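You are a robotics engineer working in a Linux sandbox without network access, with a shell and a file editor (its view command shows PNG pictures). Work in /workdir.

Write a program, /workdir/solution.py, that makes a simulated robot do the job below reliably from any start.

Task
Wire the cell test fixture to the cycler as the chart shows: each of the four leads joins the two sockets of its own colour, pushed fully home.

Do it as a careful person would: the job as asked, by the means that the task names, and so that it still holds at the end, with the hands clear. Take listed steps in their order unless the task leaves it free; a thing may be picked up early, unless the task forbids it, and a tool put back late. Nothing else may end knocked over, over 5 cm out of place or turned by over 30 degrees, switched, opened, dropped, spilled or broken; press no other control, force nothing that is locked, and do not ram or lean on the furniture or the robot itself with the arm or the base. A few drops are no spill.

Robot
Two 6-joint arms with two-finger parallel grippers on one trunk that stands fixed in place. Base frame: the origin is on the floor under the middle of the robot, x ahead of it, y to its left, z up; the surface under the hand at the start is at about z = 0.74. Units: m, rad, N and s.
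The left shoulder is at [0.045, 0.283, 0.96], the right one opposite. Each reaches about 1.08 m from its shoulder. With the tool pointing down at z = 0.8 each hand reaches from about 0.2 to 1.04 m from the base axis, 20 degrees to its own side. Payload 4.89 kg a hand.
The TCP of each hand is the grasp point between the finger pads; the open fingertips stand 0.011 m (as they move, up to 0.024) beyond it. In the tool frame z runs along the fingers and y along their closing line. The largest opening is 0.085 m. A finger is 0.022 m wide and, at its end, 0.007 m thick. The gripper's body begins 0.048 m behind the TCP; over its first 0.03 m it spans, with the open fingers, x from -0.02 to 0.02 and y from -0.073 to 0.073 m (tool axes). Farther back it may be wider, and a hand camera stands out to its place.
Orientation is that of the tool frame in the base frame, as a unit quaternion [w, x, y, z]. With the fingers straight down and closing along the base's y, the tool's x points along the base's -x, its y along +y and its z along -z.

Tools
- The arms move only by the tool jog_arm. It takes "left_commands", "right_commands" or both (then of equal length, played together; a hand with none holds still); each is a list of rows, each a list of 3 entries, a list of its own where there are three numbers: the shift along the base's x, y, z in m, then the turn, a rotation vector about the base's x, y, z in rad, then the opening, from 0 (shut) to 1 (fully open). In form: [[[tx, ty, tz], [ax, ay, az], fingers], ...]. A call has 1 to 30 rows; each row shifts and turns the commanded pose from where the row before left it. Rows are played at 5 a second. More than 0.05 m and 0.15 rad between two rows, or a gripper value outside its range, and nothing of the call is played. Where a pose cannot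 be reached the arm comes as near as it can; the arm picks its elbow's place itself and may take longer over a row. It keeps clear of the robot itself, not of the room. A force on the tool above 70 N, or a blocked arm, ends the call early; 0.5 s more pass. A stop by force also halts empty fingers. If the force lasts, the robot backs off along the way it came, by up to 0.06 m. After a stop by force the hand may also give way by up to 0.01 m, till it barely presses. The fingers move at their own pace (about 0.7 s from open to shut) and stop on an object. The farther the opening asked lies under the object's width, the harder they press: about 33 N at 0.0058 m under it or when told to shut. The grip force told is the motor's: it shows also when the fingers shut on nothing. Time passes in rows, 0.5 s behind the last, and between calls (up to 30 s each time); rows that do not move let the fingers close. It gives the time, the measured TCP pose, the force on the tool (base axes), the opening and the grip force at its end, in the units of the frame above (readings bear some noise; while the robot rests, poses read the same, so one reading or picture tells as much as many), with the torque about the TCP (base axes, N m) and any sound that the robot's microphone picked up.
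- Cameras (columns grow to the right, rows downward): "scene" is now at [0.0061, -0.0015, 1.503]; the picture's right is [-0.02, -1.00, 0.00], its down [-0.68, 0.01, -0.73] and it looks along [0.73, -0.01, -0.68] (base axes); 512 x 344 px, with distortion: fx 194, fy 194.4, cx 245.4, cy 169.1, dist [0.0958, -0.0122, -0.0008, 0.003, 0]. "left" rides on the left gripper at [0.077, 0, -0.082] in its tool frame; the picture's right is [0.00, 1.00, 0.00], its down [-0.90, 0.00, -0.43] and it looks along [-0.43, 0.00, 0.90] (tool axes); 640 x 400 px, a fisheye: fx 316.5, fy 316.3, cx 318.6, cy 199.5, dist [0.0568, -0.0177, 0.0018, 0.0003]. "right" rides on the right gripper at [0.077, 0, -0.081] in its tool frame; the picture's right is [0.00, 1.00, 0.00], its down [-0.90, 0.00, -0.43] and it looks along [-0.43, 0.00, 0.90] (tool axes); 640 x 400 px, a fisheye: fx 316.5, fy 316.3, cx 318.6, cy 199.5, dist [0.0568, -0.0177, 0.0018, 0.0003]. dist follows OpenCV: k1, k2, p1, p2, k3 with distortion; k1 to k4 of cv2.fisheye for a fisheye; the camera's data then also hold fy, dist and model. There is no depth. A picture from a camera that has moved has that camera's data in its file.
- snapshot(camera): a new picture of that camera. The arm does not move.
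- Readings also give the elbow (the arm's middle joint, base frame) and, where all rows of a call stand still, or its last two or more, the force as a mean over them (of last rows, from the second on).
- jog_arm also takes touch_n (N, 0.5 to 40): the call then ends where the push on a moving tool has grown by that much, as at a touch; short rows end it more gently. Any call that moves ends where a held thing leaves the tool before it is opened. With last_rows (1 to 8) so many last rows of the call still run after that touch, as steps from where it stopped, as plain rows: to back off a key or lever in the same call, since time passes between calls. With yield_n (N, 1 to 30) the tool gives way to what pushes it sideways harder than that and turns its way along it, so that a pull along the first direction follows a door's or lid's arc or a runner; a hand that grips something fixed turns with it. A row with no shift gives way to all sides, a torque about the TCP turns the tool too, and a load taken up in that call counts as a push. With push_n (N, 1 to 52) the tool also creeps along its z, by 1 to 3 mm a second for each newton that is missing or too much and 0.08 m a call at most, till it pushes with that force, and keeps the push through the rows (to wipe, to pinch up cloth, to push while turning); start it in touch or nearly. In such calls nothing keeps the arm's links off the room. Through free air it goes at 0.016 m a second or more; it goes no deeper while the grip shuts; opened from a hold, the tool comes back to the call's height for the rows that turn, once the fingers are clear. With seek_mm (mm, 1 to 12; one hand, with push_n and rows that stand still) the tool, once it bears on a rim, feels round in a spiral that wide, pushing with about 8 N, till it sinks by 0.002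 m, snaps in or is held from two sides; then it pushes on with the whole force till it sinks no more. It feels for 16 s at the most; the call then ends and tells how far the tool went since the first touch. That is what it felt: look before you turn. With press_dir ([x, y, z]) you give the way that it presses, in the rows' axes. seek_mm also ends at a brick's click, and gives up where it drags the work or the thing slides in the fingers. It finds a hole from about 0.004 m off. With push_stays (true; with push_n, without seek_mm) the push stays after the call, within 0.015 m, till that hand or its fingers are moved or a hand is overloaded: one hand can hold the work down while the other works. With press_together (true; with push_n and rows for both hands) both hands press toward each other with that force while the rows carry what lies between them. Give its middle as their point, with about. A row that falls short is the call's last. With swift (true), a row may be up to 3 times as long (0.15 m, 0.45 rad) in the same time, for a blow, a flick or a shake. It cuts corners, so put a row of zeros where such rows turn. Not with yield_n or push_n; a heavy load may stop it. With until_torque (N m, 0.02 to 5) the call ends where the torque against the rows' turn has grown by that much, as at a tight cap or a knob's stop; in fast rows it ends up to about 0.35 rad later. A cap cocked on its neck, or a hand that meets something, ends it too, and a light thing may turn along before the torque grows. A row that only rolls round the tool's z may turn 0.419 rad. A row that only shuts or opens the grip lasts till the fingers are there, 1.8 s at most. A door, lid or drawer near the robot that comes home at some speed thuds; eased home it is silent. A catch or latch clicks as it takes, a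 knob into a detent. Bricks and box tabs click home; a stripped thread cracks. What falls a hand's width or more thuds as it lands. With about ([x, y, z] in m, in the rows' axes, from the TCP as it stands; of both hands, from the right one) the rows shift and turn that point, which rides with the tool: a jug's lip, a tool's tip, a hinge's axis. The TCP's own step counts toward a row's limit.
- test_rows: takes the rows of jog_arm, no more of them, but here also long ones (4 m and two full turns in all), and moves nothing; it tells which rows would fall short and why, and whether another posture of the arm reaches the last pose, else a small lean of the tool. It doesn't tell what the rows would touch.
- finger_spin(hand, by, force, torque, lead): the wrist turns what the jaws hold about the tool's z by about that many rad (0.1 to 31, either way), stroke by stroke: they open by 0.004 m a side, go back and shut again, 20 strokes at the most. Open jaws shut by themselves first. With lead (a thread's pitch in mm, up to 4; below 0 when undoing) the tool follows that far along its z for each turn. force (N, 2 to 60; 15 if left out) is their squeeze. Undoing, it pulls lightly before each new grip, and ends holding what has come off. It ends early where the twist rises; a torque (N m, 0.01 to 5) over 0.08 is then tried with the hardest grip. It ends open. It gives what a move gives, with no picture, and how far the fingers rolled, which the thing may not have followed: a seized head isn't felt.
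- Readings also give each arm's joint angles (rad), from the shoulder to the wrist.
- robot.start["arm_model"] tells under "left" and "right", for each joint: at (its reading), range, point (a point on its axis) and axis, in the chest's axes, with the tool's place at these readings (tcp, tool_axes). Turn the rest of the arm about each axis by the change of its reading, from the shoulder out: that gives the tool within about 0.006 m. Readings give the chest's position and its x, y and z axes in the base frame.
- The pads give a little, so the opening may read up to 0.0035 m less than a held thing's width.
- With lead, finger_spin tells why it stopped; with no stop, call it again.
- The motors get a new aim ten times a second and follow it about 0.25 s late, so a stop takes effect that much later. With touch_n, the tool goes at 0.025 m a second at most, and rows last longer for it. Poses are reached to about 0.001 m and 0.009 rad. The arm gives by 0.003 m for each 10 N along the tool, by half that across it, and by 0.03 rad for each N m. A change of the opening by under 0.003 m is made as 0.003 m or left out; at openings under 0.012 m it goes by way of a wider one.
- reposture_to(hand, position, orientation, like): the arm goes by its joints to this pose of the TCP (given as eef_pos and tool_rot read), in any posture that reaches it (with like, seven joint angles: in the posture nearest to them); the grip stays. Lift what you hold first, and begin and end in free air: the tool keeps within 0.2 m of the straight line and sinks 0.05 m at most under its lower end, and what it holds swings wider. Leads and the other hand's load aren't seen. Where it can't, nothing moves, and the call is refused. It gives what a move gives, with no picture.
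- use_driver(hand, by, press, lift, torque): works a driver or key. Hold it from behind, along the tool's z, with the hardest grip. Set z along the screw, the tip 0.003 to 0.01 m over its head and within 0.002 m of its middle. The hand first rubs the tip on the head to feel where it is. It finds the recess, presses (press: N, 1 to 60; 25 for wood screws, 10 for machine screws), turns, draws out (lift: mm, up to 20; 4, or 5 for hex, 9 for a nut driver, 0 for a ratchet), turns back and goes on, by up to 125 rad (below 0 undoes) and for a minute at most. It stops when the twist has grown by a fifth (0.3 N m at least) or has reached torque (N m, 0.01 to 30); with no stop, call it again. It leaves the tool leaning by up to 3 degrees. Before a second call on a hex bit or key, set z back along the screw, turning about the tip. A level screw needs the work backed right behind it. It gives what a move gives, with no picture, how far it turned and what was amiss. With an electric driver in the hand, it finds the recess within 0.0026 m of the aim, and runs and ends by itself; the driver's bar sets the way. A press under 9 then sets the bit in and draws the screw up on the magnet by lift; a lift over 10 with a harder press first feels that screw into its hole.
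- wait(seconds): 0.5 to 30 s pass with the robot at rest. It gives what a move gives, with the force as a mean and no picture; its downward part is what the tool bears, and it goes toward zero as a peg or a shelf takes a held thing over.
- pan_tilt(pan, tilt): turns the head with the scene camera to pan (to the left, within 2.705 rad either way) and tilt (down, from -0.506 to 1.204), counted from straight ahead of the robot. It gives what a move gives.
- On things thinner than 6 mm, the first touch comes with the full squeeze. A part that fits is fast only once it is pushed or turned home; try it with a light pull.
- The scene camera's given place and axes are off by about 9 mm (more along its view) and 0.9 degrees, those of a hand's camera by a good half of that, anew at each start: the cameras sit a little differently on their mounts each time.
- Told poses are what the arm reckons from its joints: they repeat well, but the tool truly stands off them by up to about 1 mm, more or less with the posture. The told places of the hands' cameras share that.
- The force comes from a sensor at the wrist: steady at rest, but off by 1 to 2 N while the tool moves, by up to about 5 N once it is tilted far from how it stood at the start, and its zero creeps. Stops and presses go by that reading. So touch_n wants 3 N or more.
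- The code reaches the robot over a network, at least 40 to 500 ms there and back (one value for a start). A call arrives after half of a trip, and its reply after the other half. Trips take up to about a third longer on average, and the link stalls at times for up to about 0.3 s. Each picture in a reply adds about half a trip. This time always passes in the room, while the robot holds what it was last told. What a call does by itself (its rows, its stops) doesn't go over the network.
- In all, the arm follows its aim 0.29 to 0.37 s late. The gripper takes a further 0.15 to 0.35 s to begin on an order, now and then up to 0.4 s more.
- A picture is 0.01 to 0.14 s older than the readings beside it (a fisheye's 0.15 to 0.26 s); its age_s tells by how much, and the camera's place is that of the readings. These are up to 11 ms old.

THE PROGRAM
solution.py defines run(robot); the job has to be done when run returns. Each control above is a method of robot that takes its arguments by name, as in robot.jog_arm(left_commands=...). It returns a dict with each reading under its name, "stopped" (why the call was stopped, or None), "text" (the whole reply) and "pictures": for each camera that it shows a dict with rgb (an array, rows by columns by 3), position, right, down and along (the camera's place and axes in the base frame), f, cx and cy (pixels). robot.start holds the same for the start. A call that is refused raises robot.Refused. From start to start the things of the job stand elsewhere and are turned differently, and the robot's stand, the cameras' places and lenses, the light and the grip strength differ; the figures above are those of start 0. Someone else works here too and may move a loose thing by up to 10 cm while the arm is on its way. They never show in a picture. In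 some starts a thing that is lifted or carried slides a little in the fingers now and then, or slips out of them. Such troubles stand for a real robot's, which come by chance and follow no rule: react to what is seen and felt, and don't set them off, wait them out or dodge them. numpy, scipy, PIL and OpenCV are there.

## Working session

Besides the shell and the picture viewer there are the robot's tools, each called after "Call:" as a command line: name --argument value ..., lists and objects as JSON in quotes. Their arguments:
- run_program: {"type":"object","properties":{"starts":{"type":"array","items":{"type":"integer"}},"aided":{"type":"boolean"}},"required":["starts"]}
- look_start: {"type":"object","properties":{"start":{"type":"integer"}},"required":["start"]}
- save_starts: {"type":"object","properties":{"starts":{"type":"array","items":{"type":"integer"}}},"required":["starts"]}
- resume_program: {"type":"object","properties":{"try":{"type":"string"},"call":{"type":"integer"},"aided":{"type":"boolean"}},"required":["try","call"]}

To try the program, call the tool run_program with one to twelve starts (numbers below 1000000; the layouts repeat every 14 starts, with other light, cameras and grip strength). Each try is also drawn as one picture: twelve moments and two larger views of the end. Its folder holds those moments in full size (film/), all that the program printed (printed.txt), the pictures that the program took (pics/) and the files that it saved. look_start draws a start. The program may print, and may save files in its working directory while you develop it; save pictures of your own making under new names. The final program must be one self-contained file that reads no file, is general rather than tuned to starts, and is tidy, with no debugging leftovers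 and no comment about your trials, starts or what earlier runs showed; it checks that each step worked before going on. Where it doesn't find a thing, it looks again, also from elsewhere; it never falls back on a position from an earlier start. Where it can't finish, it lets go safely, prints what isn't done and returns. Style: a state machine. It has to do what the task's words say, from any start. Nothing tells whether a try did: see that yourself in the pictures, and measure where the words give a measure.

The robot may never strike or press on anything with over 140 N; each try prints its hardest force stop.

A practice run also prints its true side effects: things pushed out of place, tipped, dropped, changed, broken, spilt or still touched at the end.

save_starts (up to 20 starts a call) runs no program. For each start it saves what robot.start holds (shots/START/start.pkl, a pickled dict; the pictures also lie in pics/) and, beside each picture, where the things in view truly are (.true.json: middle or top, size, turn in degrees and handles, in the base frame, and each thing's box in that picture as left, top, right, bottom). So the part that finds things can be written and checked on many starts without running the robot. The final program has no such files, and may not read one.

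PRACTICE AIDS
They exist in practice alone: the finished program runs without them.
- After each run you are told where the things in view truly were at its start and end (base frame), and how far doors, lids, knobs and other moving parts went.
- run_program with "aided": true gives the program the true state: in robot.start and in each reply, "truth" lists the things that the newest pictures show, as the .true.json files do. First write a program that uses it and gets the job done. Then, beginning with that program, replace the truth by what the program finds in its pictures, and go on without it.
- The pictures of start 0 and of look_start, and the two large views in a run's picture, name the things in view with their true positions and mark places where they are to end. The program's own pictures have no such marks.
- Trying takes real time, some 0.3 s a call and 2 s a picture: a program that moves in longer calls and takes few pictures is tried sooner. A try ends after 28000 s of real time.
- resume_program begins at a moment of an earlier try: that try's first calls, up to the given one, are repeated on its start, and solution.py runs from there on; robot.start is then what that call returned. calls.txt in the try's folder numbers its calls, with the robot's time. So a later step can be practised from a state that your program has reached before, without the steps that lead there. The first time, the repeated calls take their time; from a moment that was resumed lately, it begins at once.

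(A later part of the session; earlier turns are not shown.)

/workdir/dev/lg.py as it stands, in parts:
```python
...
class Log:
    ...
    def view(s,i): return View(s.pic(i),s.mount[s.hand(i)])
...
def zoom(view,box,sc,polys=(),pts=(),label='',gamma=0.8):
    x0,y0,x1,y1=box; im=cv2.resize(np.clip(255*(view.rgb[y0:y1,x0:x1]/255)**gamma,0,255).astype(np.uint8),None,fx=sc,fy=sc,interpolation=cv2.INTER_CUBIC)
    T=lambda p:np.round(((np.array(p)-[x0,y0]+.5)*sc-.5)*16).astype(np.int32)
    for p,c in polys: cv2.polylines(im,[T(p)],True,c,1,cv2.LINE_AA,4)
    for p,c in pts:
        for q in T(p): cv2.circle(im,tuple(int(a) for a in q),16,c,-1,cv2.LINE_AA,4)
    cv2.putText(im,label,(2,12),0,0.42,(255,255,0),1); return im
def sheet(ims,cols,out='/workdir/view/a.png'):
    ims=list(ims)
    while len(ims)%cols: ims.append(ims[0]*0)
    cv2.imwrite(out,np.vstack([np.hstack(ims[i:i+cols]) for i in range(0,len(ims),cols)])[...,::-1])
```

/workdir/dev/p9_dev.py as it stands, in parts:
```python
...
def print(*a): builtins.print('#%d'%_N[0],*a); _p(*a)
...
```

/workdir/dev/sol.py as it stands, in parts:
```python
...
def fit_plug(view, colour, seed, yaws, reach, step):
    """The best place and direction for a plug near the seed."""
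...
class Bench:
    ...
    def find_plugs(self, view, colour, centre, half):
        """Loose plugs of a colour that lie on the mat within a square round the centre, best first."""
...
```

```bash
cd /workdir && cat dev/p3_held.py; cat dev/p9_dev.py
```

```text
# ---------------------------------------------------------------- the plug in the fingers

FINGER_TIP, FINGER_HALF, FINGER_END = 0.0243, 0.011, 0.007
GRIP_ALONG, GRIP_TILT = -0.0075, np.radians(11)


def attitude(yaw, tilt, lean=0.0):
    """Tool axes with the fingers down, tilted so that they point toward yaw, and leant sideways."""
    return turn(yaw * UP) @ turn([lean, 0.0, 0.0]) @ turn([0.0, -tilt, 0.0]) @ np.diag([-1.0, 1.0, -1.0])


class Pose:
    def __init__(self, position, axes):
        self.position, self.axes = np.array(position, float), axes

    def shifted(self, shift):
        return Pose(self.position + shift, self.axes)

    def at_height(self, z):
        return Pose([self.position[0], self.position[1], z], self.axes)

    def place(self, points):
        return self.position + np.asarray(points) @ self.axes.T

    def turn_to(self, other):
        return Rotation.from_matrix(other.axes @ self.axes.T).as_rotvec()

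    @property
    def yaw(self):
        return np.arctan2(-self.axes[1, 0], -self.axes[0, 0])


class Grip:
    """How a plug sits in the hand: its middle in tool axes, and the tool's tilt when the plug is level."""

    def __init__(self, middle, tilt):
        self.middle, self.tilt = np.array(middle, float), tilt

    def plug_pose(self, tool):
        return Pose(tool.place(self.middle), tool.axes @ attitude(0.0, self.tilt).T)

    def tip(self, tool):
        return self.plug_pose(tool).place([PIN_TIP, 0.0, 0.0])

    def tool_pose(self, tip, yaw):
        """The tool's pose that holds the plug level, pointing toward yaw, with its tip at a place."""
        axes = attitude(yaw, self.tilt)
        return Pose(tip - PIN_TIP * heading(yaw) - axes @ self.middle, axes)

    def is_firm(self):
        """Whether the plug sits well enough in the fingers to be pushed home."""
        along, _, depth = self.middle - USUAL_GRIP.middle
        return abs(along) < 0.008 and -0.007 < depth < 0.0075 and abs(self.tilt - GRIP_TILT) < np.radians(22)


USUAL_GRIP = Grip([GRIP_ALONG, 0.0, 0.022], GRIP_TILT)


def hull(pixels):
    return pixels[cv2.convexHull(pixels.astype(np.float32), returnPoints=False)[:, 0]]


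def hull_edges(corners):
    """Start points, spans and outward normals of a convex outline."""
    spans = np.roll(corners, -1, axis=0) - corners
    normals = np.c_[spans[:, 1], -spans[:, 0]] / (np.linalg.norm(spans, axis=1)[:, None] + 1e-9)
    return corners, spans, normals * np.sign(((corners - corners.mean(0)) * normals).sum(1))[:, None]


def outside(pixels, corners):
    """Signed distance of pixels from a convex outline."""
    starts, _, normals = hull_edges(corners)
    return ((pixels[:, None] - starts) * normals).sum(-1).max(1)


def lookalikes(view, colour, panel, tool, gap):
    """The outlines of what could be mistaken for a plug before its socket: the socket's disc, and for black the fingers."""
    outlines = [hull(view.project(panel.circle(panel.socket(colour), DISC_RADIUS)))]
    for side in (-1, 1) if colour == "black" else ():
        corners = itertools.product((-FINGER_HALF, FINGER_HALF), (side * gap / 2, side * (gap / 2 + 0.03)), (FINGER_TIP, -0.03))
        outlines.append(hull(view.project(tool.place(list(corners)))))
    return outlines


def plug_edges(view, colour, plug, hidden):
    """Points of the picture on the edge of a plug, searched across the outline that its pose predicts."""
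    body, relief, rear, front, cord, pin = [hull(view.project(plug.place(part))) for part in (BODY, RELIEF, RIBBED_END, FRONT_END, CORD, PIN)]
    pixels, normals = [], []
    for own, other in ((rear, relief), (front, relief), (relief, body)):
        for start, span, normal in zip(*hull_edges(own)):
            count = max(1, int(np.linalg.norm(span)))
            points = start + (np.arange(count)[:, None] + 0.5) / count * span
            probes = points + 2.5 * normal
            free = (outside(points, other) > 0.3) & (outside(points, body) > -0.4) \
                & np.all([outside(probes, part) > 0.8 for part in [other, cord, pin] + hidden], axis=0)
            pixels += list(points[free])
            normals += [normal] * int(free.sum())
    if not pixels:
        return np.zeros((0, 2))
    pixels, normals = np.array(pixels), np.array(normals)
    offsets = np.arange(-3.0, 3.01, 0.25)
    lines = (pixels[:, None] + offsets[:, None] * normals[:, None]).astype(np.float32)
    profiles = cv2.remap(view.rgb, lines, None, cv2.INTER_LINEAR)
    own_colour = cv2.remap(view.maps[colour], lines, None, cv2.INTER_LINEAR)
    inner, outer = profiles[:, :3].mean(1), profiles[:, -3:].mean(1)
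    contrast = inner - outer
    share = ((profiles - outer[:, None]) * contrast[:, None]).sum(-1) / ((contrast ** 2).sum(-1)[:, None] + 1e-6)
    found = offsets[0] - 0.125 + 0.25 * np.clip(share, 0.0, 1.0).sum(1)
    good = (np.linalg.norm(contrast, axis=1) > 25) & (own_colour[:, :3].mean(1) > 0.5)
    return (pixels + found[:, None] * normals)[good]


def outline_misfit(view, plug, edges):
    parts = [hull(view.project(plug.place(part))) for part in (BODY, RIBBED_END, RELIEF)]
    return np.min([outside(edges, part) for part in parts], axis=0)


class Window:
    """The part of a picture round a plug, for comparing guessed outlines with what is seen.

    Thick patches of the plug's colour speak for an outline, mat or panel within it strongly against, cords hardly at all.
    """

    def __init__(self, view, colour, plug, hidden):
        self.view = view
        self.corner = np.maximum(np.round(view.project(plug.position)) - [40, 110], 0).astype(int)
        column, row = self.corner
        self.seen, mat, grey = [view.maps[name][row:row + 220, column:column + 81] for name in (colour, "mat", "grey")]
        cord = 2 * int(0.0026 * view.focal[0] / np.linalg.norm(plug.position - view.position)) + 1
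        solid = cv2.morphologyEx(self.seen, cv2.MORPH_OPEN, cv2.getStructuringElement(cv2.MORPH_ELLIPSE, (cord, cord)))
        self.visible = np.ones_like(solid)
        for part in hidden:
            self.visible[cv2.dilate(outline(solid.shape, part - self.corner), np.ones((3, 3), np.uint8)) > 0] = 0
        self.weights = self.visible * (solid - (1 - self.seen) * (0.5 + 4.0 * np.maximum(mat, 0.5 * grey)))

    def mask(self, plug):
        parts = [self.view.project(plug.place(part)) - self.corner for part in (BODY, RELIEF)]
        return outline(self.weights.shape, parts[0]) | outline(self.weights.shape, parts[1])

    def score(self, plug):
        mask = self.mask(plug)
        rim = cv2.dilate(mask, np.ones((7, 7), np.uint8)) - mask
        return float((self.weights * mask).sum() - (np.maximum(self.weights, 0) * rim).sum())

    def is_filled(self, plug):
        mask = self.visible * self.mask(plug)
        return (self.seen * mask).sum() > 0.7 * max(mask.sum(), 1.0)


def fit_outline(view, colour, place, start, spread, hidden):
    """Tunes the parameters of a plug's pose to the edges seen, within their spread round zero; None if too few are seen."""
    x = np.array(start, float)
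    for _ in range(3):
        edges = plug_edges(view, colour, place(x), hidden)
        if len(edges) < 15:
            return None

        def misfit(x):
            errors = outline_misfit(view, place(x), edges)
            return np.r_[errors / (1 + 4 * errors ** 2) ** 0.25 * np.sqrt(15 / len(edges)), x / spread]

        x = least_squares(misfit, x, x_scale=spread).x
    return x


def fit_grip(view, colour, tool, guess, hidden):
    """Measures how the plug sits in the fingers; None if no plug of that colour is seen there."""
    window = Window(view, colour, guess.plug_pose(tool), hidden)
    sight = guess.middle - tool.axes.T @ (view.position - tool.position)
    sight = np.array([sight[0], 0.0, sight[2]]) / np.hypot(sight[0], sight[2])
    directions = np.array([[sight[2], 0.0, -sight[0]], [0.0, 1.0, 0.0], sight])

    def grip(x):
        return Grip(guess.middle + x[:3] @ directions, guess.tilt + x[3])

    def place(x):
        return grip(x).plug_pose(tool)

    sideways = max(np.arange(-0.0012, 0.0013, 0.0004), key=lambda y: window.score(place(np.array([0.0, y, 0.0, 0.0]))))
    trials = [np.array([shift, sideways, farther, pitch]) for shift in np.arange(-0.018, 0.0121, 0.00075)
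              for farther in {0.0, -0.006, 0.006, round(-shift, 3), round(shift, 3)} for pitch in np.radians(np.arange(-30, 31, 3))]
    start = max(trials, key=lambda x: window.score(place(x)) - 300 * abs(x[3]) - 12000 * min(abs(x[2]), abs(x[2] + x[0]) + 0.001))
    x = fit_outline(view, colour, place, start, np.array([0.01, 0.002, 0.006, 0.2]), hidden)
    if x is not None and abs(x[2]) < 0.004 and abs(x[3]) < 0.1:
        # Distance and pitch are hard to tell apart from behind, so small changes in them are not trusted.
        x = fit_outline(view, colour, place, x, np.array([0.01, 0.002, 0.0006, 0.035]), hidden)
    return grip(x) if x is not None and window.is_filled(place(x)) else None


def find_hole(view, panel, colour):
    """The middle of a socket's hole on its panel: a dark spot in a bright ring on the disc. None if not seen."""
    step, reach, size = 0.0002, 0.004, 0.006
    points, _, _ = plane_grid(panel.socket(colour), panel.across, UP, reach + size, step)
    patch = view.sample(view.rgb, points)
    _, a, b = plane_grid(np.zeros(3), panel.across, UP, size, step)
    radius = np.hypot(a, b)
    zones = [(radius > low) & (radius < high) for low, high in ((-1.0, 0.0017), (0.0024, 0.0034), (0.0043, size))]
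    spot, ring, disc = [cv2.filter2D(patch, -1, (zone / zone.sum()).astype(np.float32)) for zone in zones]
    dull = {"red": 1, "yellow": 2, "blue": 0, "black": 1}[colour]
    score = ring[..., dull] - disc[..., dull] + ring.mean(-1) - spot.mean(-1)
    inner = slice(round(size / step), -round(size / step))
    _, best, _, (column, row) = cv2.minMaxLoc(score[inner, inner])
    return points[inner, inner][row, column] if best > 25 else None


def standing_out(view, panel, colour, hidden):
    """How far a plug in its socket stands out from home; None if no plug is seen there."""
    def place(x):
        middle = panel.socket(colour) - (BODY_FRONT + x[0]) * panel.inward + x[1] * panel.across
        return Pose(middle, turn(panel.yaw * UP))

    window = Window(view, colour, place([0.0, 0.0]), hidden)
    start = max(itertools.product(np.arange(-0.003, 0.018, 0.0005), np.arange(-0.002, 0.0021, 0.0005)),
                key=lambda x: window.score(place(x)))
    if not window.is_filled(place(start)):
        return None
    x = fit_outline(view, colour, place, start, np.array([0.05, 0.005]), hidden)
    return start[0] if x is None else x[0]


# ---- dev layer
import pickle, time, traceback, builtins
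_T=open('trace.txt','w')
def _p(*a): builtins.print(*a,file=_T,flush=True)
_N=[0]
def print(*a): builtins.print('#%d'%_N[0],*a); _p(*a)
class _Rec:
    def __init__(s,r): s._r=r; s.start=r.start; s.Refused=r.Refused; s.log=[('start',{},dict(r.start))]
    def __getattr__(s,n):
        f=getattr(s._r,n)
        def g(**k):
            r=f(**k); q=dict(r)
            q['pictures']={c:{**p,'rgb':cv2.imencode('.png',p['rgb'])[1].tobytes()} for c,p in r['pictures'].items()}
            s.log.append((n,k,q)); _N[0]=len(s.log)-1
            if n=='jog_arm':
                h='left' if 'left_commands' in k else 'right'
                o={a:(round(b,1) if not isinstance(b,list) else '') for a,b in k.items() if 'commands' not in a}
                extra=[l[:150] for l in r['text'].split('\n') if l.split(':')[0] not in r and not l.startswith('stopped')]
                if o or r['stopped'] or extra: _p('    #%d %.0fs'%(len(s.log)-1,r['clock']),h[0],' '.join('%s=%s'%(a[:5],b) for a,b in o.items() if b!=''),r[h+'_eef_pos'],r[h+'_force'],*([r[h+'_torque'],'tilt %.1f'%np.degrees(np.arcsin(Rotation.from_quat(np.roll(r[h+'_tool_rot'],-1)).as_matrix()[0,2]))] if 'push_n' in k else []),r[h+'_finger_gap'],(r['stopped'] or '').replace('the force on the tool changed by as much as was asked','touch').split(';')[0][11:90],*extra)
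            return r
        return g
def run(robot):
    rec=_Rec(robot); job=Job(rec); state=job.survey; np.set_printoptions(suppress=True,precision=1); count=collections.Counter()
    try:
        while state:
            n=state.__name__; state=state(); info=''; count[n]+=1
            if n=='survey' and job.bench: info=[(p.middle*1000,round(np.degrees(p.yaw),2)) for p in job.bench.panels.values()]
            if n in('choose','approach') and job.grasp and state.__name__!='inspect':
                g=job.grasp; info='%s %s->%s at %s yaw %.0f sc %.2f | along %.0f twist %.0f tilt %.0f lean %.0f cost %.1f clut %d land %.0f retreat %.0f'%(g.plug.colour,job.arm.hand,job.target,g.plug.middle[:2]*1000,np.degrees(g.plug.yaw),g.plug.score,g.along*1000,*np.degrees([g.twist,g.tilt,g.lean]),g.cost,g.cluttered,1000*(g.landing.position-g.pose.position)@heading(g.plug.yaw),1000*g.retreat)
            if n in('take','aim') and job.grip: info='grip %s tilt %.1f gap %.1f'%(job.grip.middle*1000,np.degrees(job.grip.tilt),job.arm.gap*1000)
            if n=='aim' and getattr(job,'hole',None) is not None: info+=' hole %s'%((job.hole-job.panel.socket(job.colour))*1000)
            if n in('enter','push'): info='depth %.1f'%(1000*job.depth_in()) if job.unloaded else ''
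            if n=='check': info='%s %s out %s'%(job.colour,job.target,round(1000*job.standing.get((job.target,job.colour),np.nan),1))
            _p('  [%s #%d]'%(n,len(rec.log)-1),info)
    except Exception: print(traceback.format_exc())
    finally:
        pickle.dump(rec.log,open('log.pkl','wb'))
        builtins.print({k:count[k] for k in ('take','relay','aim','withdraw','reseat')},'seeks',sum('seek_mm' in k for _,k,_ in rec.log))
```

```bash
cd /workdir && ls runs | tail -30; cat dev/lg.py dev/top.py dev/top2.py dev/t13.py dev/t6.py dev/tr.sh; nproc; free -g
```

```text
002_start0
003_start0
004_start0
005_start0
006_start0
006_start11
006_start3
006_start9
007_start0
008_start0
009_start0
010_start0
011_start0
011_start9
012_start141
012_start144
012_start145
012_start146
013_start142
013_start143
013_start147
013_start148
013_start150
013_start151
013_start152
013_start153
import pickle,re,sys,types
sys.path.insert(0,'/workdir/dev')
from sol import *
np.set_printoptions(suppress=True,precision=1,linewidth=170)
class Log:
    def __init__(s,name):
        s.name=name; s.log=pickle.load(open(f'/workdir/runs/{name}/log.pkl','rb')); import os; s.text=open(f'/workdir/runs/{name}/trace.txt' if os.path.exists(f'/workdir/runs/{name}/trace.txt') else f'/workdir/runs/{name}/printed.txt').read()
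        s.mount={}; s.panels={}; s.shift={h:s.tool(0,h)[0].place(CAMERA_AT)-s.log[0][2]['pictures'][h]['position'] for h in HANDS}
        for h in HANDS:
            idx=[i for i,(n,k,r) in enumerate(s.log) if n=='snapshot' and k['camera']==h][:6]
            vs=[View(s.pic(i)) for i in idx]
            p=max([p for _,p in find_panels(vs[0])],key=lambda p:SIDE[h]*p.middle[1])
            s.mount[h],s.panels[h]=calibrate(vs[1:],p)
        s.bench=Bench(s.panels)
    def hand(s,i): return s.log[i][1]['camera']
    def pic(s,i):
        p=dict(s.log[i][2]['pictures'][s.hand(i)]); p['rgb']=cv2.imdecode(np.frombuffer(p['rgb'],np.uint8),1); p['position']=p['position']+s.shift[s.hand(i)]; return p
    def view(s,i): return View(s.pic(i),s.mount[s.hand(i)])
    def reading(s,i):
        while 'clock' not in s.log[i][2]: i-=1
        return s.log[i][2]
    def tool(s,i,h=None):
        h=h or s.hand(i); r=s.reading(i); w,x,y,z=r[h+'_tool_rot']
        return Pose(r[h+'_eef_pos'],Rotation.from_quat([x,y,z,w]).as_matrix()),r[h+'_finger_gap']
    def snaps(s,state):
        "(snapshot index, colour, target, grip at take) for snapshots made in a state"
        out=[];prev=0;col=tg=grip=None
        for m in re.finditer(r'\[(\w+) #(\d+)\] ?(.*)',s.text):
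            n,i,info=m.group(1),int(m.group(2)),m.group(3)
            if n=='choose' and info: col=info.split()[0]; tg=info.split()[1].split('>')[1]
            if n=='check': col,tg=info.split()[:2]
            if n=='take' and info.startswith('grip'):
                g=re.match(r'grip \[(.*?)\] tilt ([-\d.]+)',info); grip=Grip(np.array(g.group(1).split(),float)/1000,np.radians(float(g.group(2))))
            if n==state: out+=[(j,col,tg,grip) for j in range(prev+1,i+1) if s.log[j][0]=='snapshot']
            prev=i
        return out
def zoom(view,box,sc,polys=(),pts=(),label='',gamma=0.8):
    x0,y0,x1,y1=box; im=cv2.resize(np.clip(255*(view.rgb[y0:y1,x0:x1]/255)**gamma,0,255).astype(np.uint8),None,fx=sc,fy=sc,interpolation=cv2.INTER_CUBIC)
    T=lambda p:np.round(((np.array(p)-[x0,y0]+.5)*sc-.5)*16).astype(np.int32)
    for p,c in polys: cv2.polylines(im,[T(p)],True,c,1,cv2.LINE_AA,4)
    for p,c in pts:
        for q in T(p): cv2.circle(im,tuple(int(a) for a in q),16,c,-1,cv2.LINE_AA,4)
    cv2.putText(im,label,(2,12),0,0.42,(255,255,0),1); return im
def sheet(ims,cols,out='/workdir/view/a.png'):
    ims=list(ims)
    while len(ims)%cols: ims.append(ims[0]*0)
    cv2.imwrite(out,np.vstack([np.hstack(ims[i:i+cols]) for i in range(0,len(ims),cols)])[...,::-1])
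"top.py RUN [cols] [idx...] : top-down views of the choose snapshots (x up, y left)"
from lg import *
L=Log(sys.argv[1]); cols=int(sys.argv[2]) if len(sys.argv)>2 else 3
idx=[int(a) for a in sys.argv[3:]] or [i for i,*_ in L.snaps('choose')][:12]
step=0.0018 if cols>=3 else 0.0012
xs=np.arange(0.93,0.45,-step); ys=np.arange(0.52,-0.48,-step)
P=np.stack([*np.meshgrid(xs,ys,indexing='ij'),np.full((len(xs),len(ys)),0.745)],-1)
ims=[]
for i in idx:
    v=L.view(i); im=np.clip(v.sample(v.rgb,P),0,255).astype(np.uint8)
    cv2.putText(im,'#%d %s %.0fs'%(i,L.hand(i),L.reading(i)['clock']),(2,12),0,0.45,(255,255,255),1)
    for x in (0.5,0.6,0.7,0.8): r=int((0.93-x)/step); cv2.line(im,(0,r),(6,r),(255,255,255)); cv2.putText(im,str(x),(8,r+4),0,0.35,(255,255,255),1)
    ims.append(im)
sheet(ims,cols)
"top2.py RUN:idx,idx RUN:... : top-down views; negative idx count choose snapshots from the end, 'cN' = Nth choose"
from lg import *
step=0.0018; xs=np.arange(0.93,0.5,-step); ys=np.arange(0.52,-0.48,-step)
P=np.stack([*np.meshgrid(xs,ys,indexing='ij'),np.full((len(xs),len(ys)),0.745)],-1); ims=[]
for a in sys.argv[1:]:
    name,idx=a.split(':'); L=Log(name); ch=[i for i,*_ in L.snaps('choose')]
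    for t in idx.split(','):
        i=ch[int(t[1:])] if t[0]=='c' else int(t)
        v=L.view(i); im=np.clip(v.sample(v.rgb,P),0,255).astype(np.uint8)
        cv2.putText(im,'%s #%d %.0fs'%(name[-3:],i,L.reading(i)['clock']),(2,12),0,0.45,(255,0,255),1); ims.append(im)
sheet(ims,3)
from lg import *
import time
L=Log(sys.argv[1])
for i,col,tg,g in L.snaps('choose')[:int(sys.argv[2])]:
    v=L.view(i); b=L.bench; T=[x for x in L.log[i][2].get('truth',[]) if 'plug' in x['name']]
    b.seated={(('left' if x['centre'][1]>np.mean([p.middle[1] for p in b.panels.values()]) else 'right'),x['name'].split()[0]) for x in T if x['centre'][2]>.78}
    mid=np.mean([p.middle for p in b.panels.values()],0); t0=time.time()
    P=[p for c in COLOURS if b.open_sockets(c) for p in b.find_plugs(v,c,mid-[.1,0,0],.48)]; o=[]
    for p in P:
        t=min(T,key=lambda x:np.linalg.norm(p.middle-x['centre'])+(x['name'].split()[0]!=p.colour))
        o.append('%s %.2f d%.0f a%.0f'%(p.colour[:3],p.score,1000*np.linalg.norm((p.middle-t['centre'])[:2]),np.degrees(wrap(p.yaw-np.radians(t['yaw']+90)))))
    print(i,'loose',sum(x['centre'][2]<.78 for x in T),'found',len(P),' | '.join(o),'%.1fs'%(time.time()-t0))
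from sol import *
import pickle,json,time,types
np.set_printoptions(suppress=True,precision=1,linewidth=150)
PX={0:(.845,.155),1:(.845,.205),2:(.895,.205),3:(.895,.205),4:(.845,.105),5:(.895,.105),6:(.845,.255),7:(.845,.105),8:(.845,.255),9:(.895,.205),10:(.845,.155),11:(.895,.105),12:(.895,.155),13:(.845,.155)}
class V:
    maps={'mat':None}
import sol; sol.clutter=lambda *a:0.0
for s in range(14):
    st=pickle.load(open(f'../shots/{s}/start.pkl','rb')); rb=types.SimpleNamespace(start=st)
    arms={h:Arm(rb,h) for h in HANDS}; x,y=PX[s]
    b=Bench({'left':Panel([x,y,.786],0,COLOURS),'right':Panel([x,y-.31,.786],0,COLOURS)})
    plugs=[Plug(t['name'].split()[0],np.array(t['centre']),wrap(np.radians(t['yaw']+90)),1) for t in json.load(open(f'../shots/{s}/pics/000_scene.true.json'))['things'] if 'plug' in t['name']]
    o=[];t=time.time()
    for p in plugs:
        r=[]
        for h in HANDS:
            g=plan_grasp(b,arms[h],None,p,[q for q in plugs if q is not p],0)
            r.append('X' if g is None else 'ok' if g.cost<.01 else '%s%d/%d/%d'%('' if g.direct else 'R',*np.round(np.degrees([g.twist,g.tilt,g.lean]))))
        o.append(p.colour[:3]+' '+','.join(r))
    g=Grasp(plugs[0],.74).grip
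    print(s,' | '.join(o),'spare',[round(1000*min(arms[h].spare_reach(g.tool_pose(b.panels[h].slot(i)+[.02,0,0],0)) for i in range(4))) for h in HANDS],round(time.time()-t,1))
print(g.middle*1000)
#!/bin/bash
# tr.sh RUN FROM TO : trace lines between call numbers
f=/workdir/runs/$1/trace.txt; [ -f $f ] || f=/workdir/runs/$1/printed.txt
python3 - $f $2 $3 <<'PY'
import sys,re
a,b=int(sys.argv[2]),int(sys.argv[3]); n=0
for l in open(sys.argv[1]):
    m=re.search(r'#(\d+)',l)
    if m: n=int(m.group(1))
    if a<=n<=b: print(l.rstrip().replace("'press_dir': '', 'about': ''",'').replace(' hand)',')').replace('    #','#')[:165])
PY
2
               total        used        free      shared  buff/cache   available
Mem:               3           0           3           0           0           3
Swap:              0           0           0
```

```bash
cd /workdir && for r in 013_start147 013_start143 013_start148 013_start150; do echo == $r; grep -E "^\s+\[(choose|approach)|plug:" runs/$r/trace.txt | cut -c1-150 | head -40; done
```

```text
== 013_start147
  [choose #30] red left->left at [776.7  50.5] yaw -85 sc 1.08 | along -8 twist 20 tilt 18 lean 0 cost 1.2 clut 0 land 0 retreat 0
  [approach #32] red left->left at [775.7  49. ] yaw -85 sc 1.11 | along -8 twist 10 tilt 18 lean 0 cost 0.8 clut 0 land 0 retreat 0
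  [choose #57] red right->right at [731.2  46.5] yaw -85 sc 1.09 | along -8 twist 0 tilt 11 lean 0 cost 0.0 clut 0 land 0 retreat 0
  [approach #59] red right->right at [732.2  44. ] yaw -85 sc 1.13 | along -8 twist 0 tilt 11 lean 0 cost 0.0 clut 0 land 0 retreat 0
  [choose #84] black right->right at [ 745.7 -166. ] yaw 98 sc 1.01 | along -8 twist 0 tilt 11 lean 0 cost 0.0 clut 0 land 0 retreat 0
  [approach #86] black right->right at [ 745.2 -164.5] yaw 100 sc 1.04 | along -8 twist 0 tilt 11 lean 0 cost 0.0 clut 0 land 0 retreat 0
  [choose #112] black left->left at [ 702.2 -174. ] yaw 98 sc 1.00 | along -8 twist 0 tilt 6 lean 0 cost 0.3 clut 0 land 0 retreat 0
  [approach #114] black left->left at [ 701.2 -172. ] yaw 100 sc 1.05 | along -8 twist 0 tilt 6 lean 0 cost 0.3 clut 0 land 0 retreat 0
  [choose #139] yellow right->right at [ 605.2 -248.5] yaw 105 sc 0.77 | along -8 twist 0 tilt 11 lean 0 cost 3.0 clut 1 land -30 retreat 35
  [approach #141] yellow right->right at [ 603.7 -246. ] yaw 103 sc 0.86 | along -8 twist 0 tilt 11 lean 0 cost 3.0 clut 1 land -30 retreat 35
  [choose #168] yellow left->left at [ 574.7 -188.5] yaw 140 sc 1.01 | along -8 twist 30 tilt 11 lean 0 cost 4.2 clut 1 land -30 retreat 35
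yellow plug: it is not where it was seen
  [approach #177] yellow left->left at [ 573.7 -187. ] yaw 142 sc 1.11 | along -8 twist 20 tilt 11 lean 0 cost 3.9 clut 1 land -30 retreat 35
  [choose #181] blue left->left at [662.7  73.5] yaw -68 sc 1.11 | along -8 twist -10 tilt 11 lean -8 cost 8.3 clut 1 land 10 retreat 0
  [approach #183] blue left->left at [663.7  72.5] yaw -67 sc 1.14 | along -8 twist -10 tilt 11 lean -8 cost 5.3 clut 0 land 0 retreat 0
  [choose #193] blue left->left at [707.2  89.5] yaw -77 sc 0.98 | along -8 twist 0 tilt 11 lean 0 cost 3.0 clut 1 land 10 retreat 0
  [approach #195] blue left->left at [707.7  88.5] yaw -75 sc 0.98 | along -8 twist 0 tilt 11 lean 0 cost 3.0 clut 1 land -10 retreat 35
blue plug: the fingers met something above the bench
  [choose #200] blue left->left at [631.7  78. ] yaw -88 sc 0.97 | along -8 twist 0 tilt 11 lean 0 cost 3.0 clut 1 land -20 retreat 35
  [approach #202] blue left->left at [632.7  77.5] yaw -88 sc 1.01 | along -8 twist 0 tilt 11 lean 0 cost 0.0 clut 0 land 0 retreat 35
  [choose #229] blue right->right at [711.2  79. ] yaw -95 sc 0.87 | along -8 twist 0 tilt 11 lean 0 cost 3.0 clut 1 land 60 retreat 35
  [approach #231] blue right->right at [712.2  77.5] yaw -95 sc 0.99 | along -8 twist 0 tilt 11 lean 0 cost 3.0 clut 1 land -30 retreat 35
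blue plug: the fingers shut to 0.0 mm
  [choose #239] blue right->right at [729.2  48. ] yaw -85 sc 0.97 | along -8 twist 0 tilt 11 lean 0 cost 3.0 clut 1 land 40 retreat 0
  [approach #241] blue right->right at [729.2  43. ] yaw -87 sc 0.94 | along -8 twist 0 tilt 11 lean 0 cost 3.0 clut 1 land -10 retreat 35
blue plug: the fingers met something above the bench
  [choose #246] blue right->right at [731.7  48.5] yaw -87 sc 0.97 | along -8 twist 0 tilt 11 lean 0 cost 3.0 clut 1 land 50 retreat 0
  [approach #248] blue right->right at [731.2  44.5] yaw -88 sc 0.91 | along -8 twist 0 tilt 11 lean 0 cost 3.0 clut 1 land 60 retreat 35
  [choose #275] yellow left->left at [ 574.7 -188.5] yaw 140 sc 1.01 | along -8 twist 30 tilt 11 lean 0 cost 4.2 clut 1 land -40 retreat 35
yellow plug: it is not where it was seen
  [approach #278] yellow left->left at [ 574.7 -188.5] yaw 140 sc 1.01 | along -8 twist 30 tilt 11 lean 0 cost 4.2 clut 1 land -40 retreat 35
  [choose #282] yellow left->left at [ 574.7 -188. ] yaw 140 sc 0.96 | along -8 twist 30 tilt 11 lean 0 cost 4.2 clut 1 land 0 retreat 35
yellow plug: it is not where it was seen
  [approach #285] yellow left->left at [ 574.7 -188. ] yaw 140 sc 0.96 | along -8 twist 30 tilt 11 lean 0 cost 4.2 clut 1 land 0 retreat 35
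  [choose #289] yellow left->left at [ 574.2 -187.5] yaw 140 sc 0.97 | along -8 twist 30 tilt 11 lean 0 cost 4.2 clut 1 land 20 retreat 35
yellow plug: it is not where it was seen
  [approach #292] yellow left->left at [ 574.2 -187.5] yaw 140 sc 0.97 | along -8 twist 30 tilt 11 lean 0 cost 4.2 clut 1 land 20 retreat 35
  [choose #296] yellow left->left at [ 574.7 -187.5] yaw 140 sc 0.97 | along -8 twist 30 tilt 11 lean 0 cost 4.2 clut 1 land 40 retreat 35
yellow plug: it is not where it was seen
  [approach #299] yellow left->left at [ 574.7 -187.5] yaw 140 sc 0.97 | along -8 twist 30 tilt 11 lean 0 cost 4.2 clut 1 land 40 retreat 35
== 013_start143
  [choose #29] black right->right at [ 791.8 -146.7] yaw 63 sc 1.01 | along -8 twist 0 tilt 11 lean 0 cost 0.0 clut 0 land 0 retreat 0
  [approach #31] black right->right at [ 792.3 -145.7] yaw 65 sc 1.12 | along -8 twist 0 tilt 11 lean 0 cost 0.0 clut 0 land 0 retreat 0
  [choose #56] black left->left at [ 755.8 -115.7] yaw 52 sc 1.04 | along -8 twist 0 tilt 11 lean 0 cost 0.0 clut 0 land 0 retreat 0
  [approach #58] black left->left at [ 756.3 -114.2] yaw 52 sc 1.13 | along -8 twist 0 tilt 11 lean 0 cost 0.0 clut 0 land 0 retreat 0
  [choose #83] red left->left at [776.8  82.3] yaw -63 sc 1.08 | along -8 twist 0 tilt 11 lean 0 cost 0.0 clut 0 land 0 retreat 0
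  [approach #85] red left->left at [776.8  82.3] yaw -65 sc 1.09 | along -8 twist 0 tilt 11 lean 0 cost 0.0 clut 0 land 0 retreat 0
  [choose #111] red right->right at [736.3  63.3] yaw -62 sc 1.09 | along -8 twist 0 tilt 11 lean 0 cost 0.0 clut 0 land 0 retreat 0
  [approach #113] red right->right at [735.3  61.8] yaw -62 sc 1.15 | along -8 twist 0 tilt 11 lean 0 cost 0.0 clut 0 land 0 retreat 0
  [choose #139] blue left->left at [707.8 133.8] yaw -25 sc 1.05 | along -8 twist 0 tilt 11 lean 0 cost 0.0 clut 0 land 0 retreat 0
  [approach #141] blue left->left at [708.8 134.3] yaw -25 sc 1.11 | along -8 twist 0 tilt 11 lean 0 cost 0.0 clut 0 land 0 retreat 0
  [choose #179] blue right->right at [674.3 109.8] yaw 7 sc 1.09 | along -8 twist 0 tilt 11 lean 0 cost 3.0 clut 1 land 60 retreat 35
  [approach #181] blue right->right at [674.3 108.3] yaw 7 sc 1.11 | along -8 twist 0 tilt 11 lean 0 cost 3.0 clut 1 land 60 retreat 35
  [choose #207] blue right->right at [674.3 108.3] yaw 7 sc 1.11 | along -8 twist 0 tilt 11 lean 0 cost 3.0 clut 1 land 60 retreat 35
  [choose #210] blue right->right at [674.3 108.3] yaw 7 sc 1.11 | along -8 twist 0 tilt 11 lean 0 cost 3.0 clut 1 land 60 retreat 35
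  [choose #214] blue left->right at [674.3 108.3] yaw 7 sc 1.11 | along -8 twist 0 tilt 11 lean 0 cost 3.0 clut 1 land 60 retreat 35
  [choose #218] blue right->right at [674.3 108.3] yaw 7 sc 1.11 | along -8 twist 0 tilt 11 lean 0 cost 3.0 clut 1 land 60 retreat 35
  [choose #222] blue left->right at [674.3 108.3] yaw 7 sc 1.11 | along -8 twist 0 tilt 11 lean 0 cost 3.0 clut 1 land 60 retreat 35
  [choose #226] blue right->right at [674.3 108.3] yaw 7 sc 1.11 | along -8 twist 0 tilt 11 lean 0 cost 3.0 clut 1 land 60 retreat 35
  [choose #226] 
  [choose #228] 
  [choose #230] 
  [choose #233] 
  [choose #249] 
  [choose #251] 
== 013_start148
  [choose #29] black right->right at [760.5 -91.2] yaw 95 sc 0.97 | along -8 twist 0 tilt 11 lean 0 cost 0.0 clut 0 land 0 retreat 0
  [approach #31] black right->right at [760.5 -90.2] yaw 95 sc 1.10 | along -8 twist 0 tilt 11 lean 0 cost 0.0 clut 0 land 0 retreat 0
  [choose #56] red left->left at [740.5 146.8] yaw -113 sc 1.10 | along -8 twist 0 tilt 11 lean 0 cost 0.0 clut 0 land 0 retreat 0
  [approach #58] red left->left at [739.  143.8] yaw -113 sc 1.13 | along -8 twist 0 tilt 11 lean 0 cost 0.0 clut 0 land 0 retreat 0
  [choose #106] red left->right at [781.5 127.8] yaw -113 sc 1.12 | along 4 twist 0 tilt 6 lean 0 cost 5.0 clut 0 land 0 retreat 0
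  [approach #108] red left->right at [779.5 126.8] yaw -113 sc 1.15 | along -8 twist 0 tilt 6 lean 0 cost 0.3 clut 0 land 0 retreat 0
  [choose #119] red right->right at [757.5  71.8] yaw -87 sc 1.06 | along -8 twist 0 tilt 11 lean 0 cost 0.0 clut 0 land 0 retreat 0
  [approach #121] red right->right at [757.   72.3] yaw -87 sc 1.11 | along -8 twist 0 tilt 11 lean 0 cost 0.0 clut 0 land 0 retreat 0
  [choose #145] black right->left at [804.5 -86.7] yaw 95 sc 1.02 | along 4 twist -20 tilt 11 lean -16 cost 7.2 clut 0 land 0 retreat 0
  [approach #147] black right->left at [805.  -86.2] yaw 95 sc 1.12 | along 4 twist -20 tilt 11 lean -16 cost 7.2 clut 0 land 0 retreat 0
  [choose #158] black left->left at [756.  -59.7] yaw 85 sc 1.00 | along -8 twist 0 tilt 11 lean 0 cost 0.0 clut 0 land 0 retreat 0
  [approach #160] black left->left at [755.  -56.7] yaw 82 sc 1.05 | along -8 twist 0 tilt 11 lean 0 cost 0.0 clut 0 land 0 retreat 0
  [choose #188] yellow right->right at [651.   13.8] yaw 88 sc 0.86 | along -19 twist 10 tilt 11 lean 0 cost 8.1 clut 1 land -40 retreat 35
  [approach #190] yellow right->right at [650.5  15.8] yaw 90 sc 0.97 | along -19 twist 10 tilt 11 lean 0 cost 8.1 clut 1 land -40 retreat 35
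  [choose #201] yellow right->right at [692.  -40.7] yaw 103 sc 1.02 | along -8 twist 0 tilt 11 lean 0 cost 0.0 clut 0 land 0 retreat 0
  [approach #203] yellow right->right at [692.  -39.7] yaw 103 sc 1.05 | along -8 twist 0 tilt 11 lean 0 cost 0.0 clut 0 land 0 retreat 0
  [choose #230] yellow left->left at [633.   47.8] yaw 85 sc 1.01 | along -8 twist 0 tilt 11 lean 0 cost 3.0 clut 1 land 10 retreat 0
  [approach #232] yellow left->left at [633.   49.3] yaw 85 sc 0.88 | along -8 twist 0 tilt 11 lean 0 cost 3.0 clut 1 land 20 retreat 35
yellow plug: the carry ended early
  [choose #244] yellow left->left at [691.5 142.3] yaw 40 sc 1.02 | along -8 twist 0 tilt 11 lean 0 cost 0.0 clut 0 land 0 retreat 0
  [approach #246] yellow left->left at [691.5 143.3] yaw 40 sc 1.06 | along -8 twist 0 tilt 11 lean 0 cost 0.0 clut 0 land 0 retreat 0
  [choose #270] yellow left->left at [691.5 143.3] yaw 40 sc 1.06 | along -8 twist 0 tilt 11 lean 0 cost 0.0 clut 0 land 0 retreat 0
  [choose #274] yellow right->left at [691.5 143.3] yaw 40 sc 1.06 | along -8 twist 0 tilt 11 lean 0 cost 0.0 clut 0 land 0 retreat 0
  [choose #278] yellow left->left at [691.5 143.3] yaw 40 sc 1.06 | along -8 twist 0 tilt 11 lean 0 cost 0.0 clut 0 land 0 retreat 0
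  [choose #282] yellow right->left at [691.5 143.3] yaw 40 sc 1.06 | along -8 twist 0 tilt 11 lean 0 cost 0.0 clut 0 land 0 retreat 0
  [choose #286] yellow left->left at [691.5 143.3] yaw 40 sc 1.06 | along -8 twist 0 tilt 11 lean 0 cost 0.0 clut 0 land 0 retreat 0
  [choose #290] yellow right->left at [691.5 143.3] yaw 40 sc 1.06 | along -8 twist 0 tilt 11 lean 0 cost 0.0 clut 0 land 0 retreat 0
  [choose #290] 
  [choose #292] 
  [choose #294] 
  [choose #296] 
  [choose #299] 
  [choose #301] 
== 013_start150
  [choose #29] black right->right at [743.5 -29.3] yaw 115 sc 1.01 | along -8 twist 0 tilt 11 lean 0 cost 0.0 clut 0 land 0 retreat 0
  [approach #31] black right->right at [743.5 -27.8] yaw 115 sc 1.13 | along -8 twist 0 tilt 11 lean 0 cost 0.0 clut 0 land 0 retreat 0
  [choose #56] black left->left at [ 714.5 -120.8] yaw 98 sc 1.01 | along -8 twist 0 tilt 11 lean 0 cost 0.0 clut 0 land 0 retreat 0
  [approach #58] black left->left at [ 714.5 -119.3] yaw 98 sc 1.01 | along -8 twist 0 tilt 11 lean 0 cost 0.0 clut 0 land 0 retreat 0
  [choose #85] yellow right->right at [ 657.5 -182.3] yaw 72 sc 0.96 | along -8 twist 0 tilt 11 lean 0 cost 0.0 clut 0 land 0 retreat 0
  [approach #87] yellow right->right at [ 659.  -181.8] yaw 72 sc 1.02 | along -8 twist 0 tilt 11 lean 0 cost 0.0 clut 0 land 0 retreat 35
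  [choose #113] yellow left->left at [686.5 -97.3] yaw 37 sc 1.04 | along -8 twist 0 tilt 11 lean 0 cost 0.0 clut 0 land 0 retreat 0
  [approach #115] yellow left->left at [686.  -96.8] yaw 37 sc 1.04 | along -8 twist 0 tilt 11 lean 0 cost 0.0 clut 0 land 0 retreat 0
  [choose #141] red left->left at [696.5  41.7] yaw -93 sc 1.09 | along -8 twist 0 tilt 11 lean 0 cost 3.0 clut 1 land 30 retreat 0
  [approach #143] red left->left at [697.   42.2] yaw -93 sc 1.12 | along -8 twist 0 tilt 11 lean 0 cost 0.0 clut 0 land 0 retreat 0
  [choose #170] red right->right at [665.5  43.2] yaw -83 sc 1.07 | along -8 twist 0 tilt 11 lean 0 cost 3.0 clut 1 land 20 retreat 0
  [approach #172] red right->right at [666.5  42.7] yaw -83 sc 1.10 | along -8 twist 0 tilt 11 lean 0 cost 3.0 clut 1 land 30 retreat 0
  [choose #197] red right->right at [666.5  42.7] yaw -83 sc 1.10 | along -8 twist 0 tilt 11 lean 0 cost 3.0 clut 1 land 30 retreat 0
  [choose #200] red right->right at [666.5  42.7] yaw -83 sc 1.10 | along -8 twist 0 tilt 11 lean 0 cost 3.0 clut 1 land 30 retreat 0
  [choose #204] red left->right at [666.5  42.7] yaw -83 sc 1.10 | along -8 twist 0 tilt 11 lean 0 cost 3.0 clut 1 land 30 retreat 0
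  [choose #208] red right->right at [666.5  42.7] yaw -83 sc 1.10 | along -8 twist 0 tilt 11 lean 0 cost 3.0 clut 1 land 30 retreat 0
  [choose #212] red left->right at [666.5  42.7] yaw -83 sc 1.10 | along -8 twist 0 tilt 11 lean 0 cost 3.0 clut 1 land 30 retreat 0
  [choose #216] red right->right at [666.5  42.7] yaw -83 sc 1.10 | along -8 twist 0 tilt 11 lean 0 cost 3.0 clut 1 land 30 retreat 0
  [choose #216] 
  [choose #218] 
  [choose #220] 
  [choose #223] 
  [choose #225] 
  [choose #227] 
```

```bash
cd /workdir/dev && python3 top2.py 012_start141:c0 013_start142:c0 013_start143:c0 012_start144:c0 012_start145:c0 012_start146:c0 013_start147:c0 013_start148:c0 013_start150:c0 013_start151:c0 013_start152:c0 013_start153:c0
```

```text
(no output)
```

View /workdir/view/a.png

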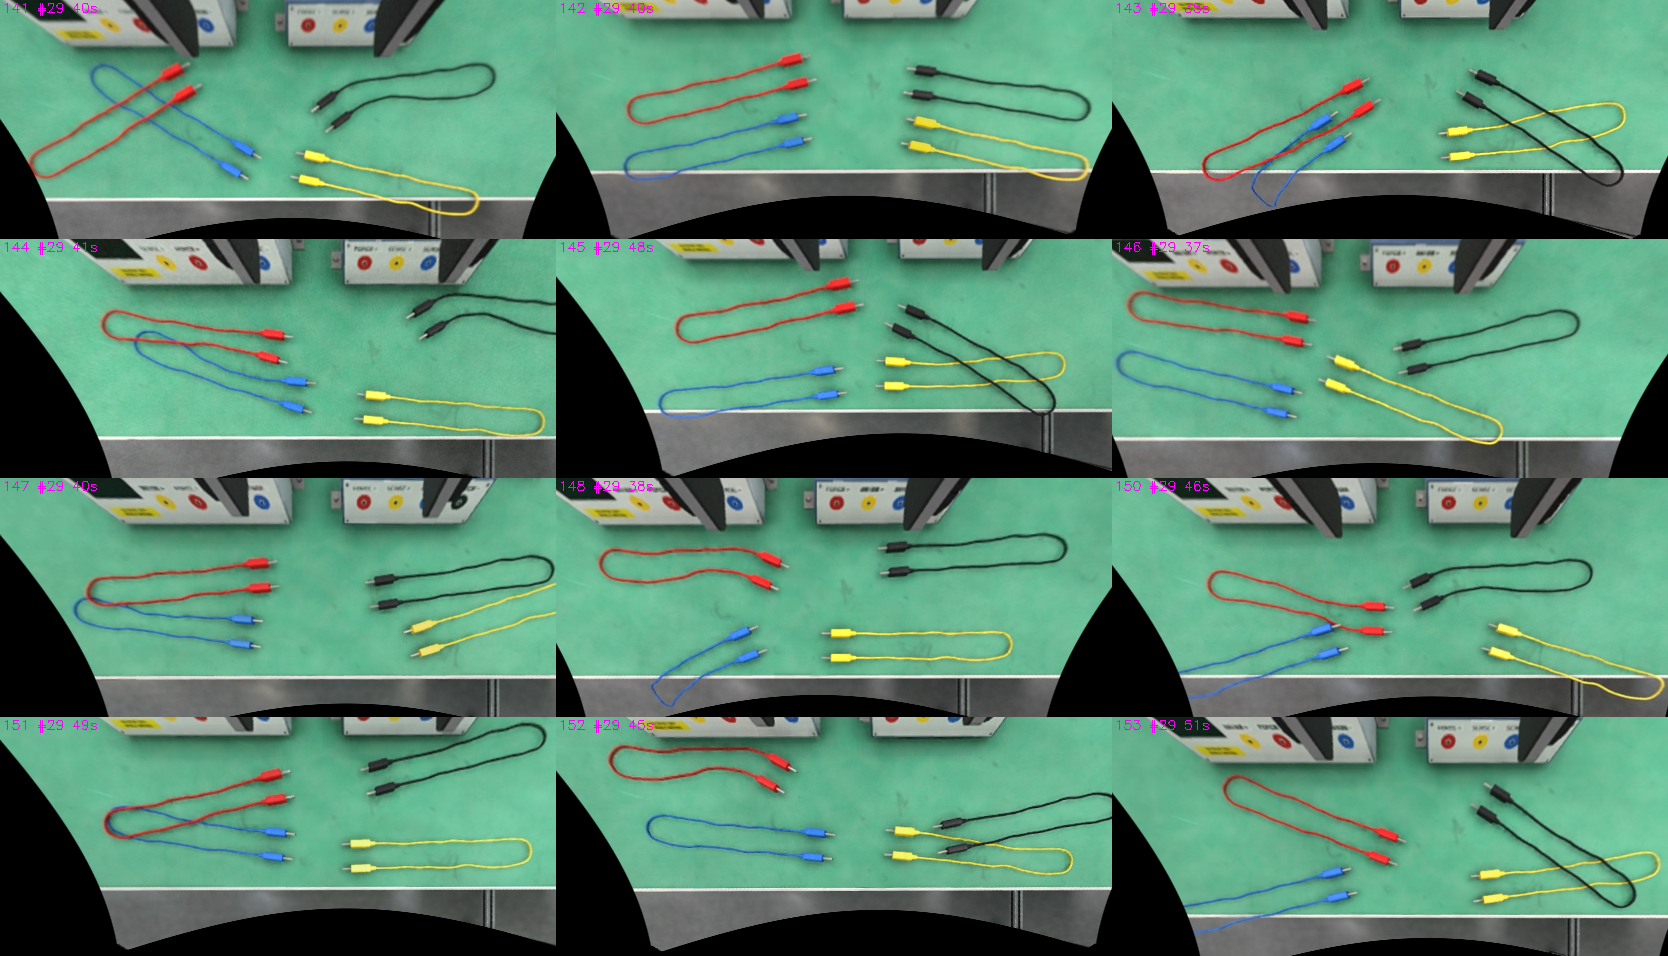

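```bash
cd /workdir/dev && python3 top2.py 013_start150:c0,c1,c2,c3,c4,c5 013_start148:c0,c1,c2,c4,c6,c8
```

```text
(no output)
```

View /workdir/view/a.png

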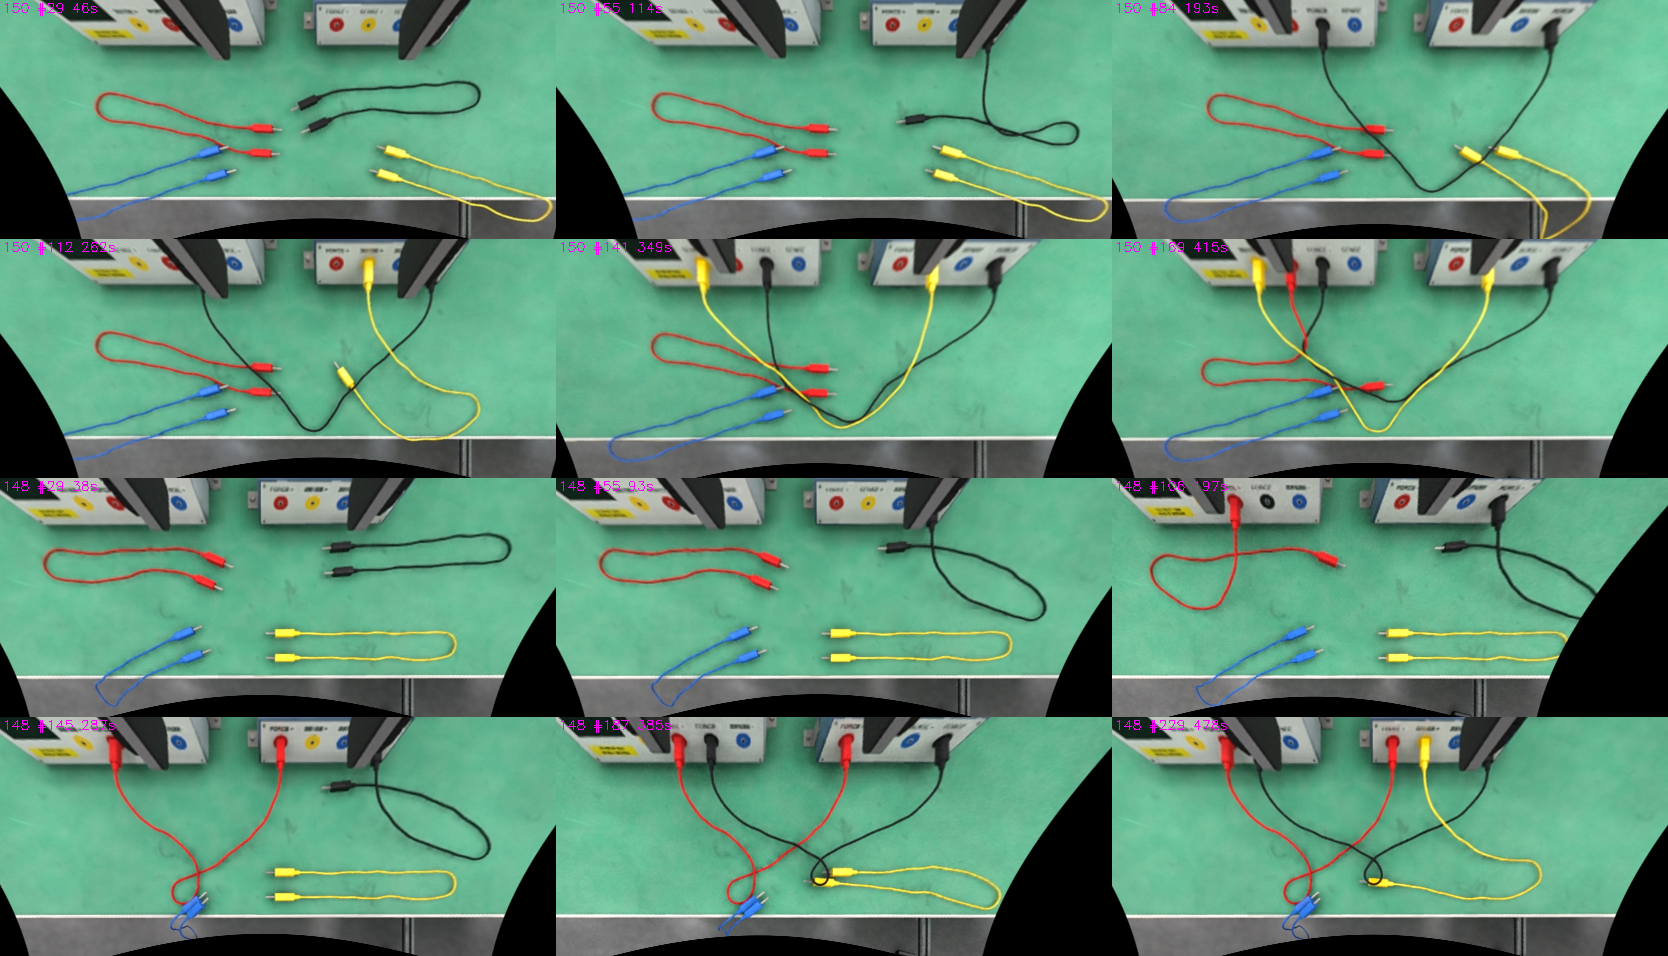

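```bash
cd /workdir/dev && cat exp.sh; ./tr.sh 013_start147 166 180; cat > t17.py <<'EOF'
from lg import *
L=Log('013_start147')
ims=[]
for i in range(168,179):
    if L.log[i][0]=='snapshot':
        v=L.view(i); ims.append(zoom(v,(0,0,640,400),1,label=str(i),gamma=1))
        b=L.bench; b.seated={('right','yellow')}
        P=b.find_plugs(v,'yellow',np.array([.574,-.188,.746]),.07)
        p=fit_plug(v,'yellow',np.array([.574,-.188,.746]),np.radians(np.arange(0,360,10)),.02,.001)
        print(i,[(q.middle*1000,q.score) for q in P],p.middle*1000,p.score,np.degrees(p.yaw))
sheet(ims,2)
EOF
python3 t17.py
```

```text
#!/bin/bash
# usage: dev/exp.sh < body ; builds solution.py from base.py + helpers + body
cd /workdir; cat dev/base.py > solution.py; cat >> solution.py <<'F'
np.set_printoptions(suppress=True,precision=1)
def show(b,h,tag=''):
    r=b.last; p,R=b.pose(h)
    print(tag,'t=%.1f'%r['clock'],p*1000,'tilt %.1f yaw %.1f roll %.1f'%(np.degrees(np.arcsin(R[0,2])),np.degrees(np.arctan2(-R[1,0],-R[0,0])),np.degrees(np.arcsin(R[2,1]))),r[h+'_force'],r[h+'_torque'],r[h+'_finger_gap'],(r['stopped'] or '')[:110],[l[:200] for l in r['text'].split('\n') if l.split(':')[0] not in r and not l.startswith('stopped')])
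def tr(b,h,col):
    r=b.snap(h); print('   truth',[(x['centre'],x['yaw'],x['tilt']) for x in r.get('truth',[]) if x['name']==col+' banana plug' and x['centre'][2]>.77])
Z=[0,0,0]
F
cat >> solution.py
  [choose #168] yellow left->left at [ 574.7 -188.5] yaw 140 sc 1.01 | along -8 twist 30 tilt 11 lean 0 cost 4.2 clut 1 land -30 retreat 35
yellow plug: it is not where it was seen
  [approach #177] yellow left->left at [ 573.7 -187. ] yaw 142 sc 1.11 | along -8 twist 20 tilt 11 lean 0 cost 3.9 clut 1 land -30 retreat 35
171 [] [ 573. -187.  746.] 1.010188341140747 140.0
174 [(array([ 573.5, -187. ,  746.3]), 1.1114530563354492)] [ 573. -186.  746.] 1.1309378147125244 140.0
177 [] [ 573. -187.  746.] 1.0909161567687988 140.0
```

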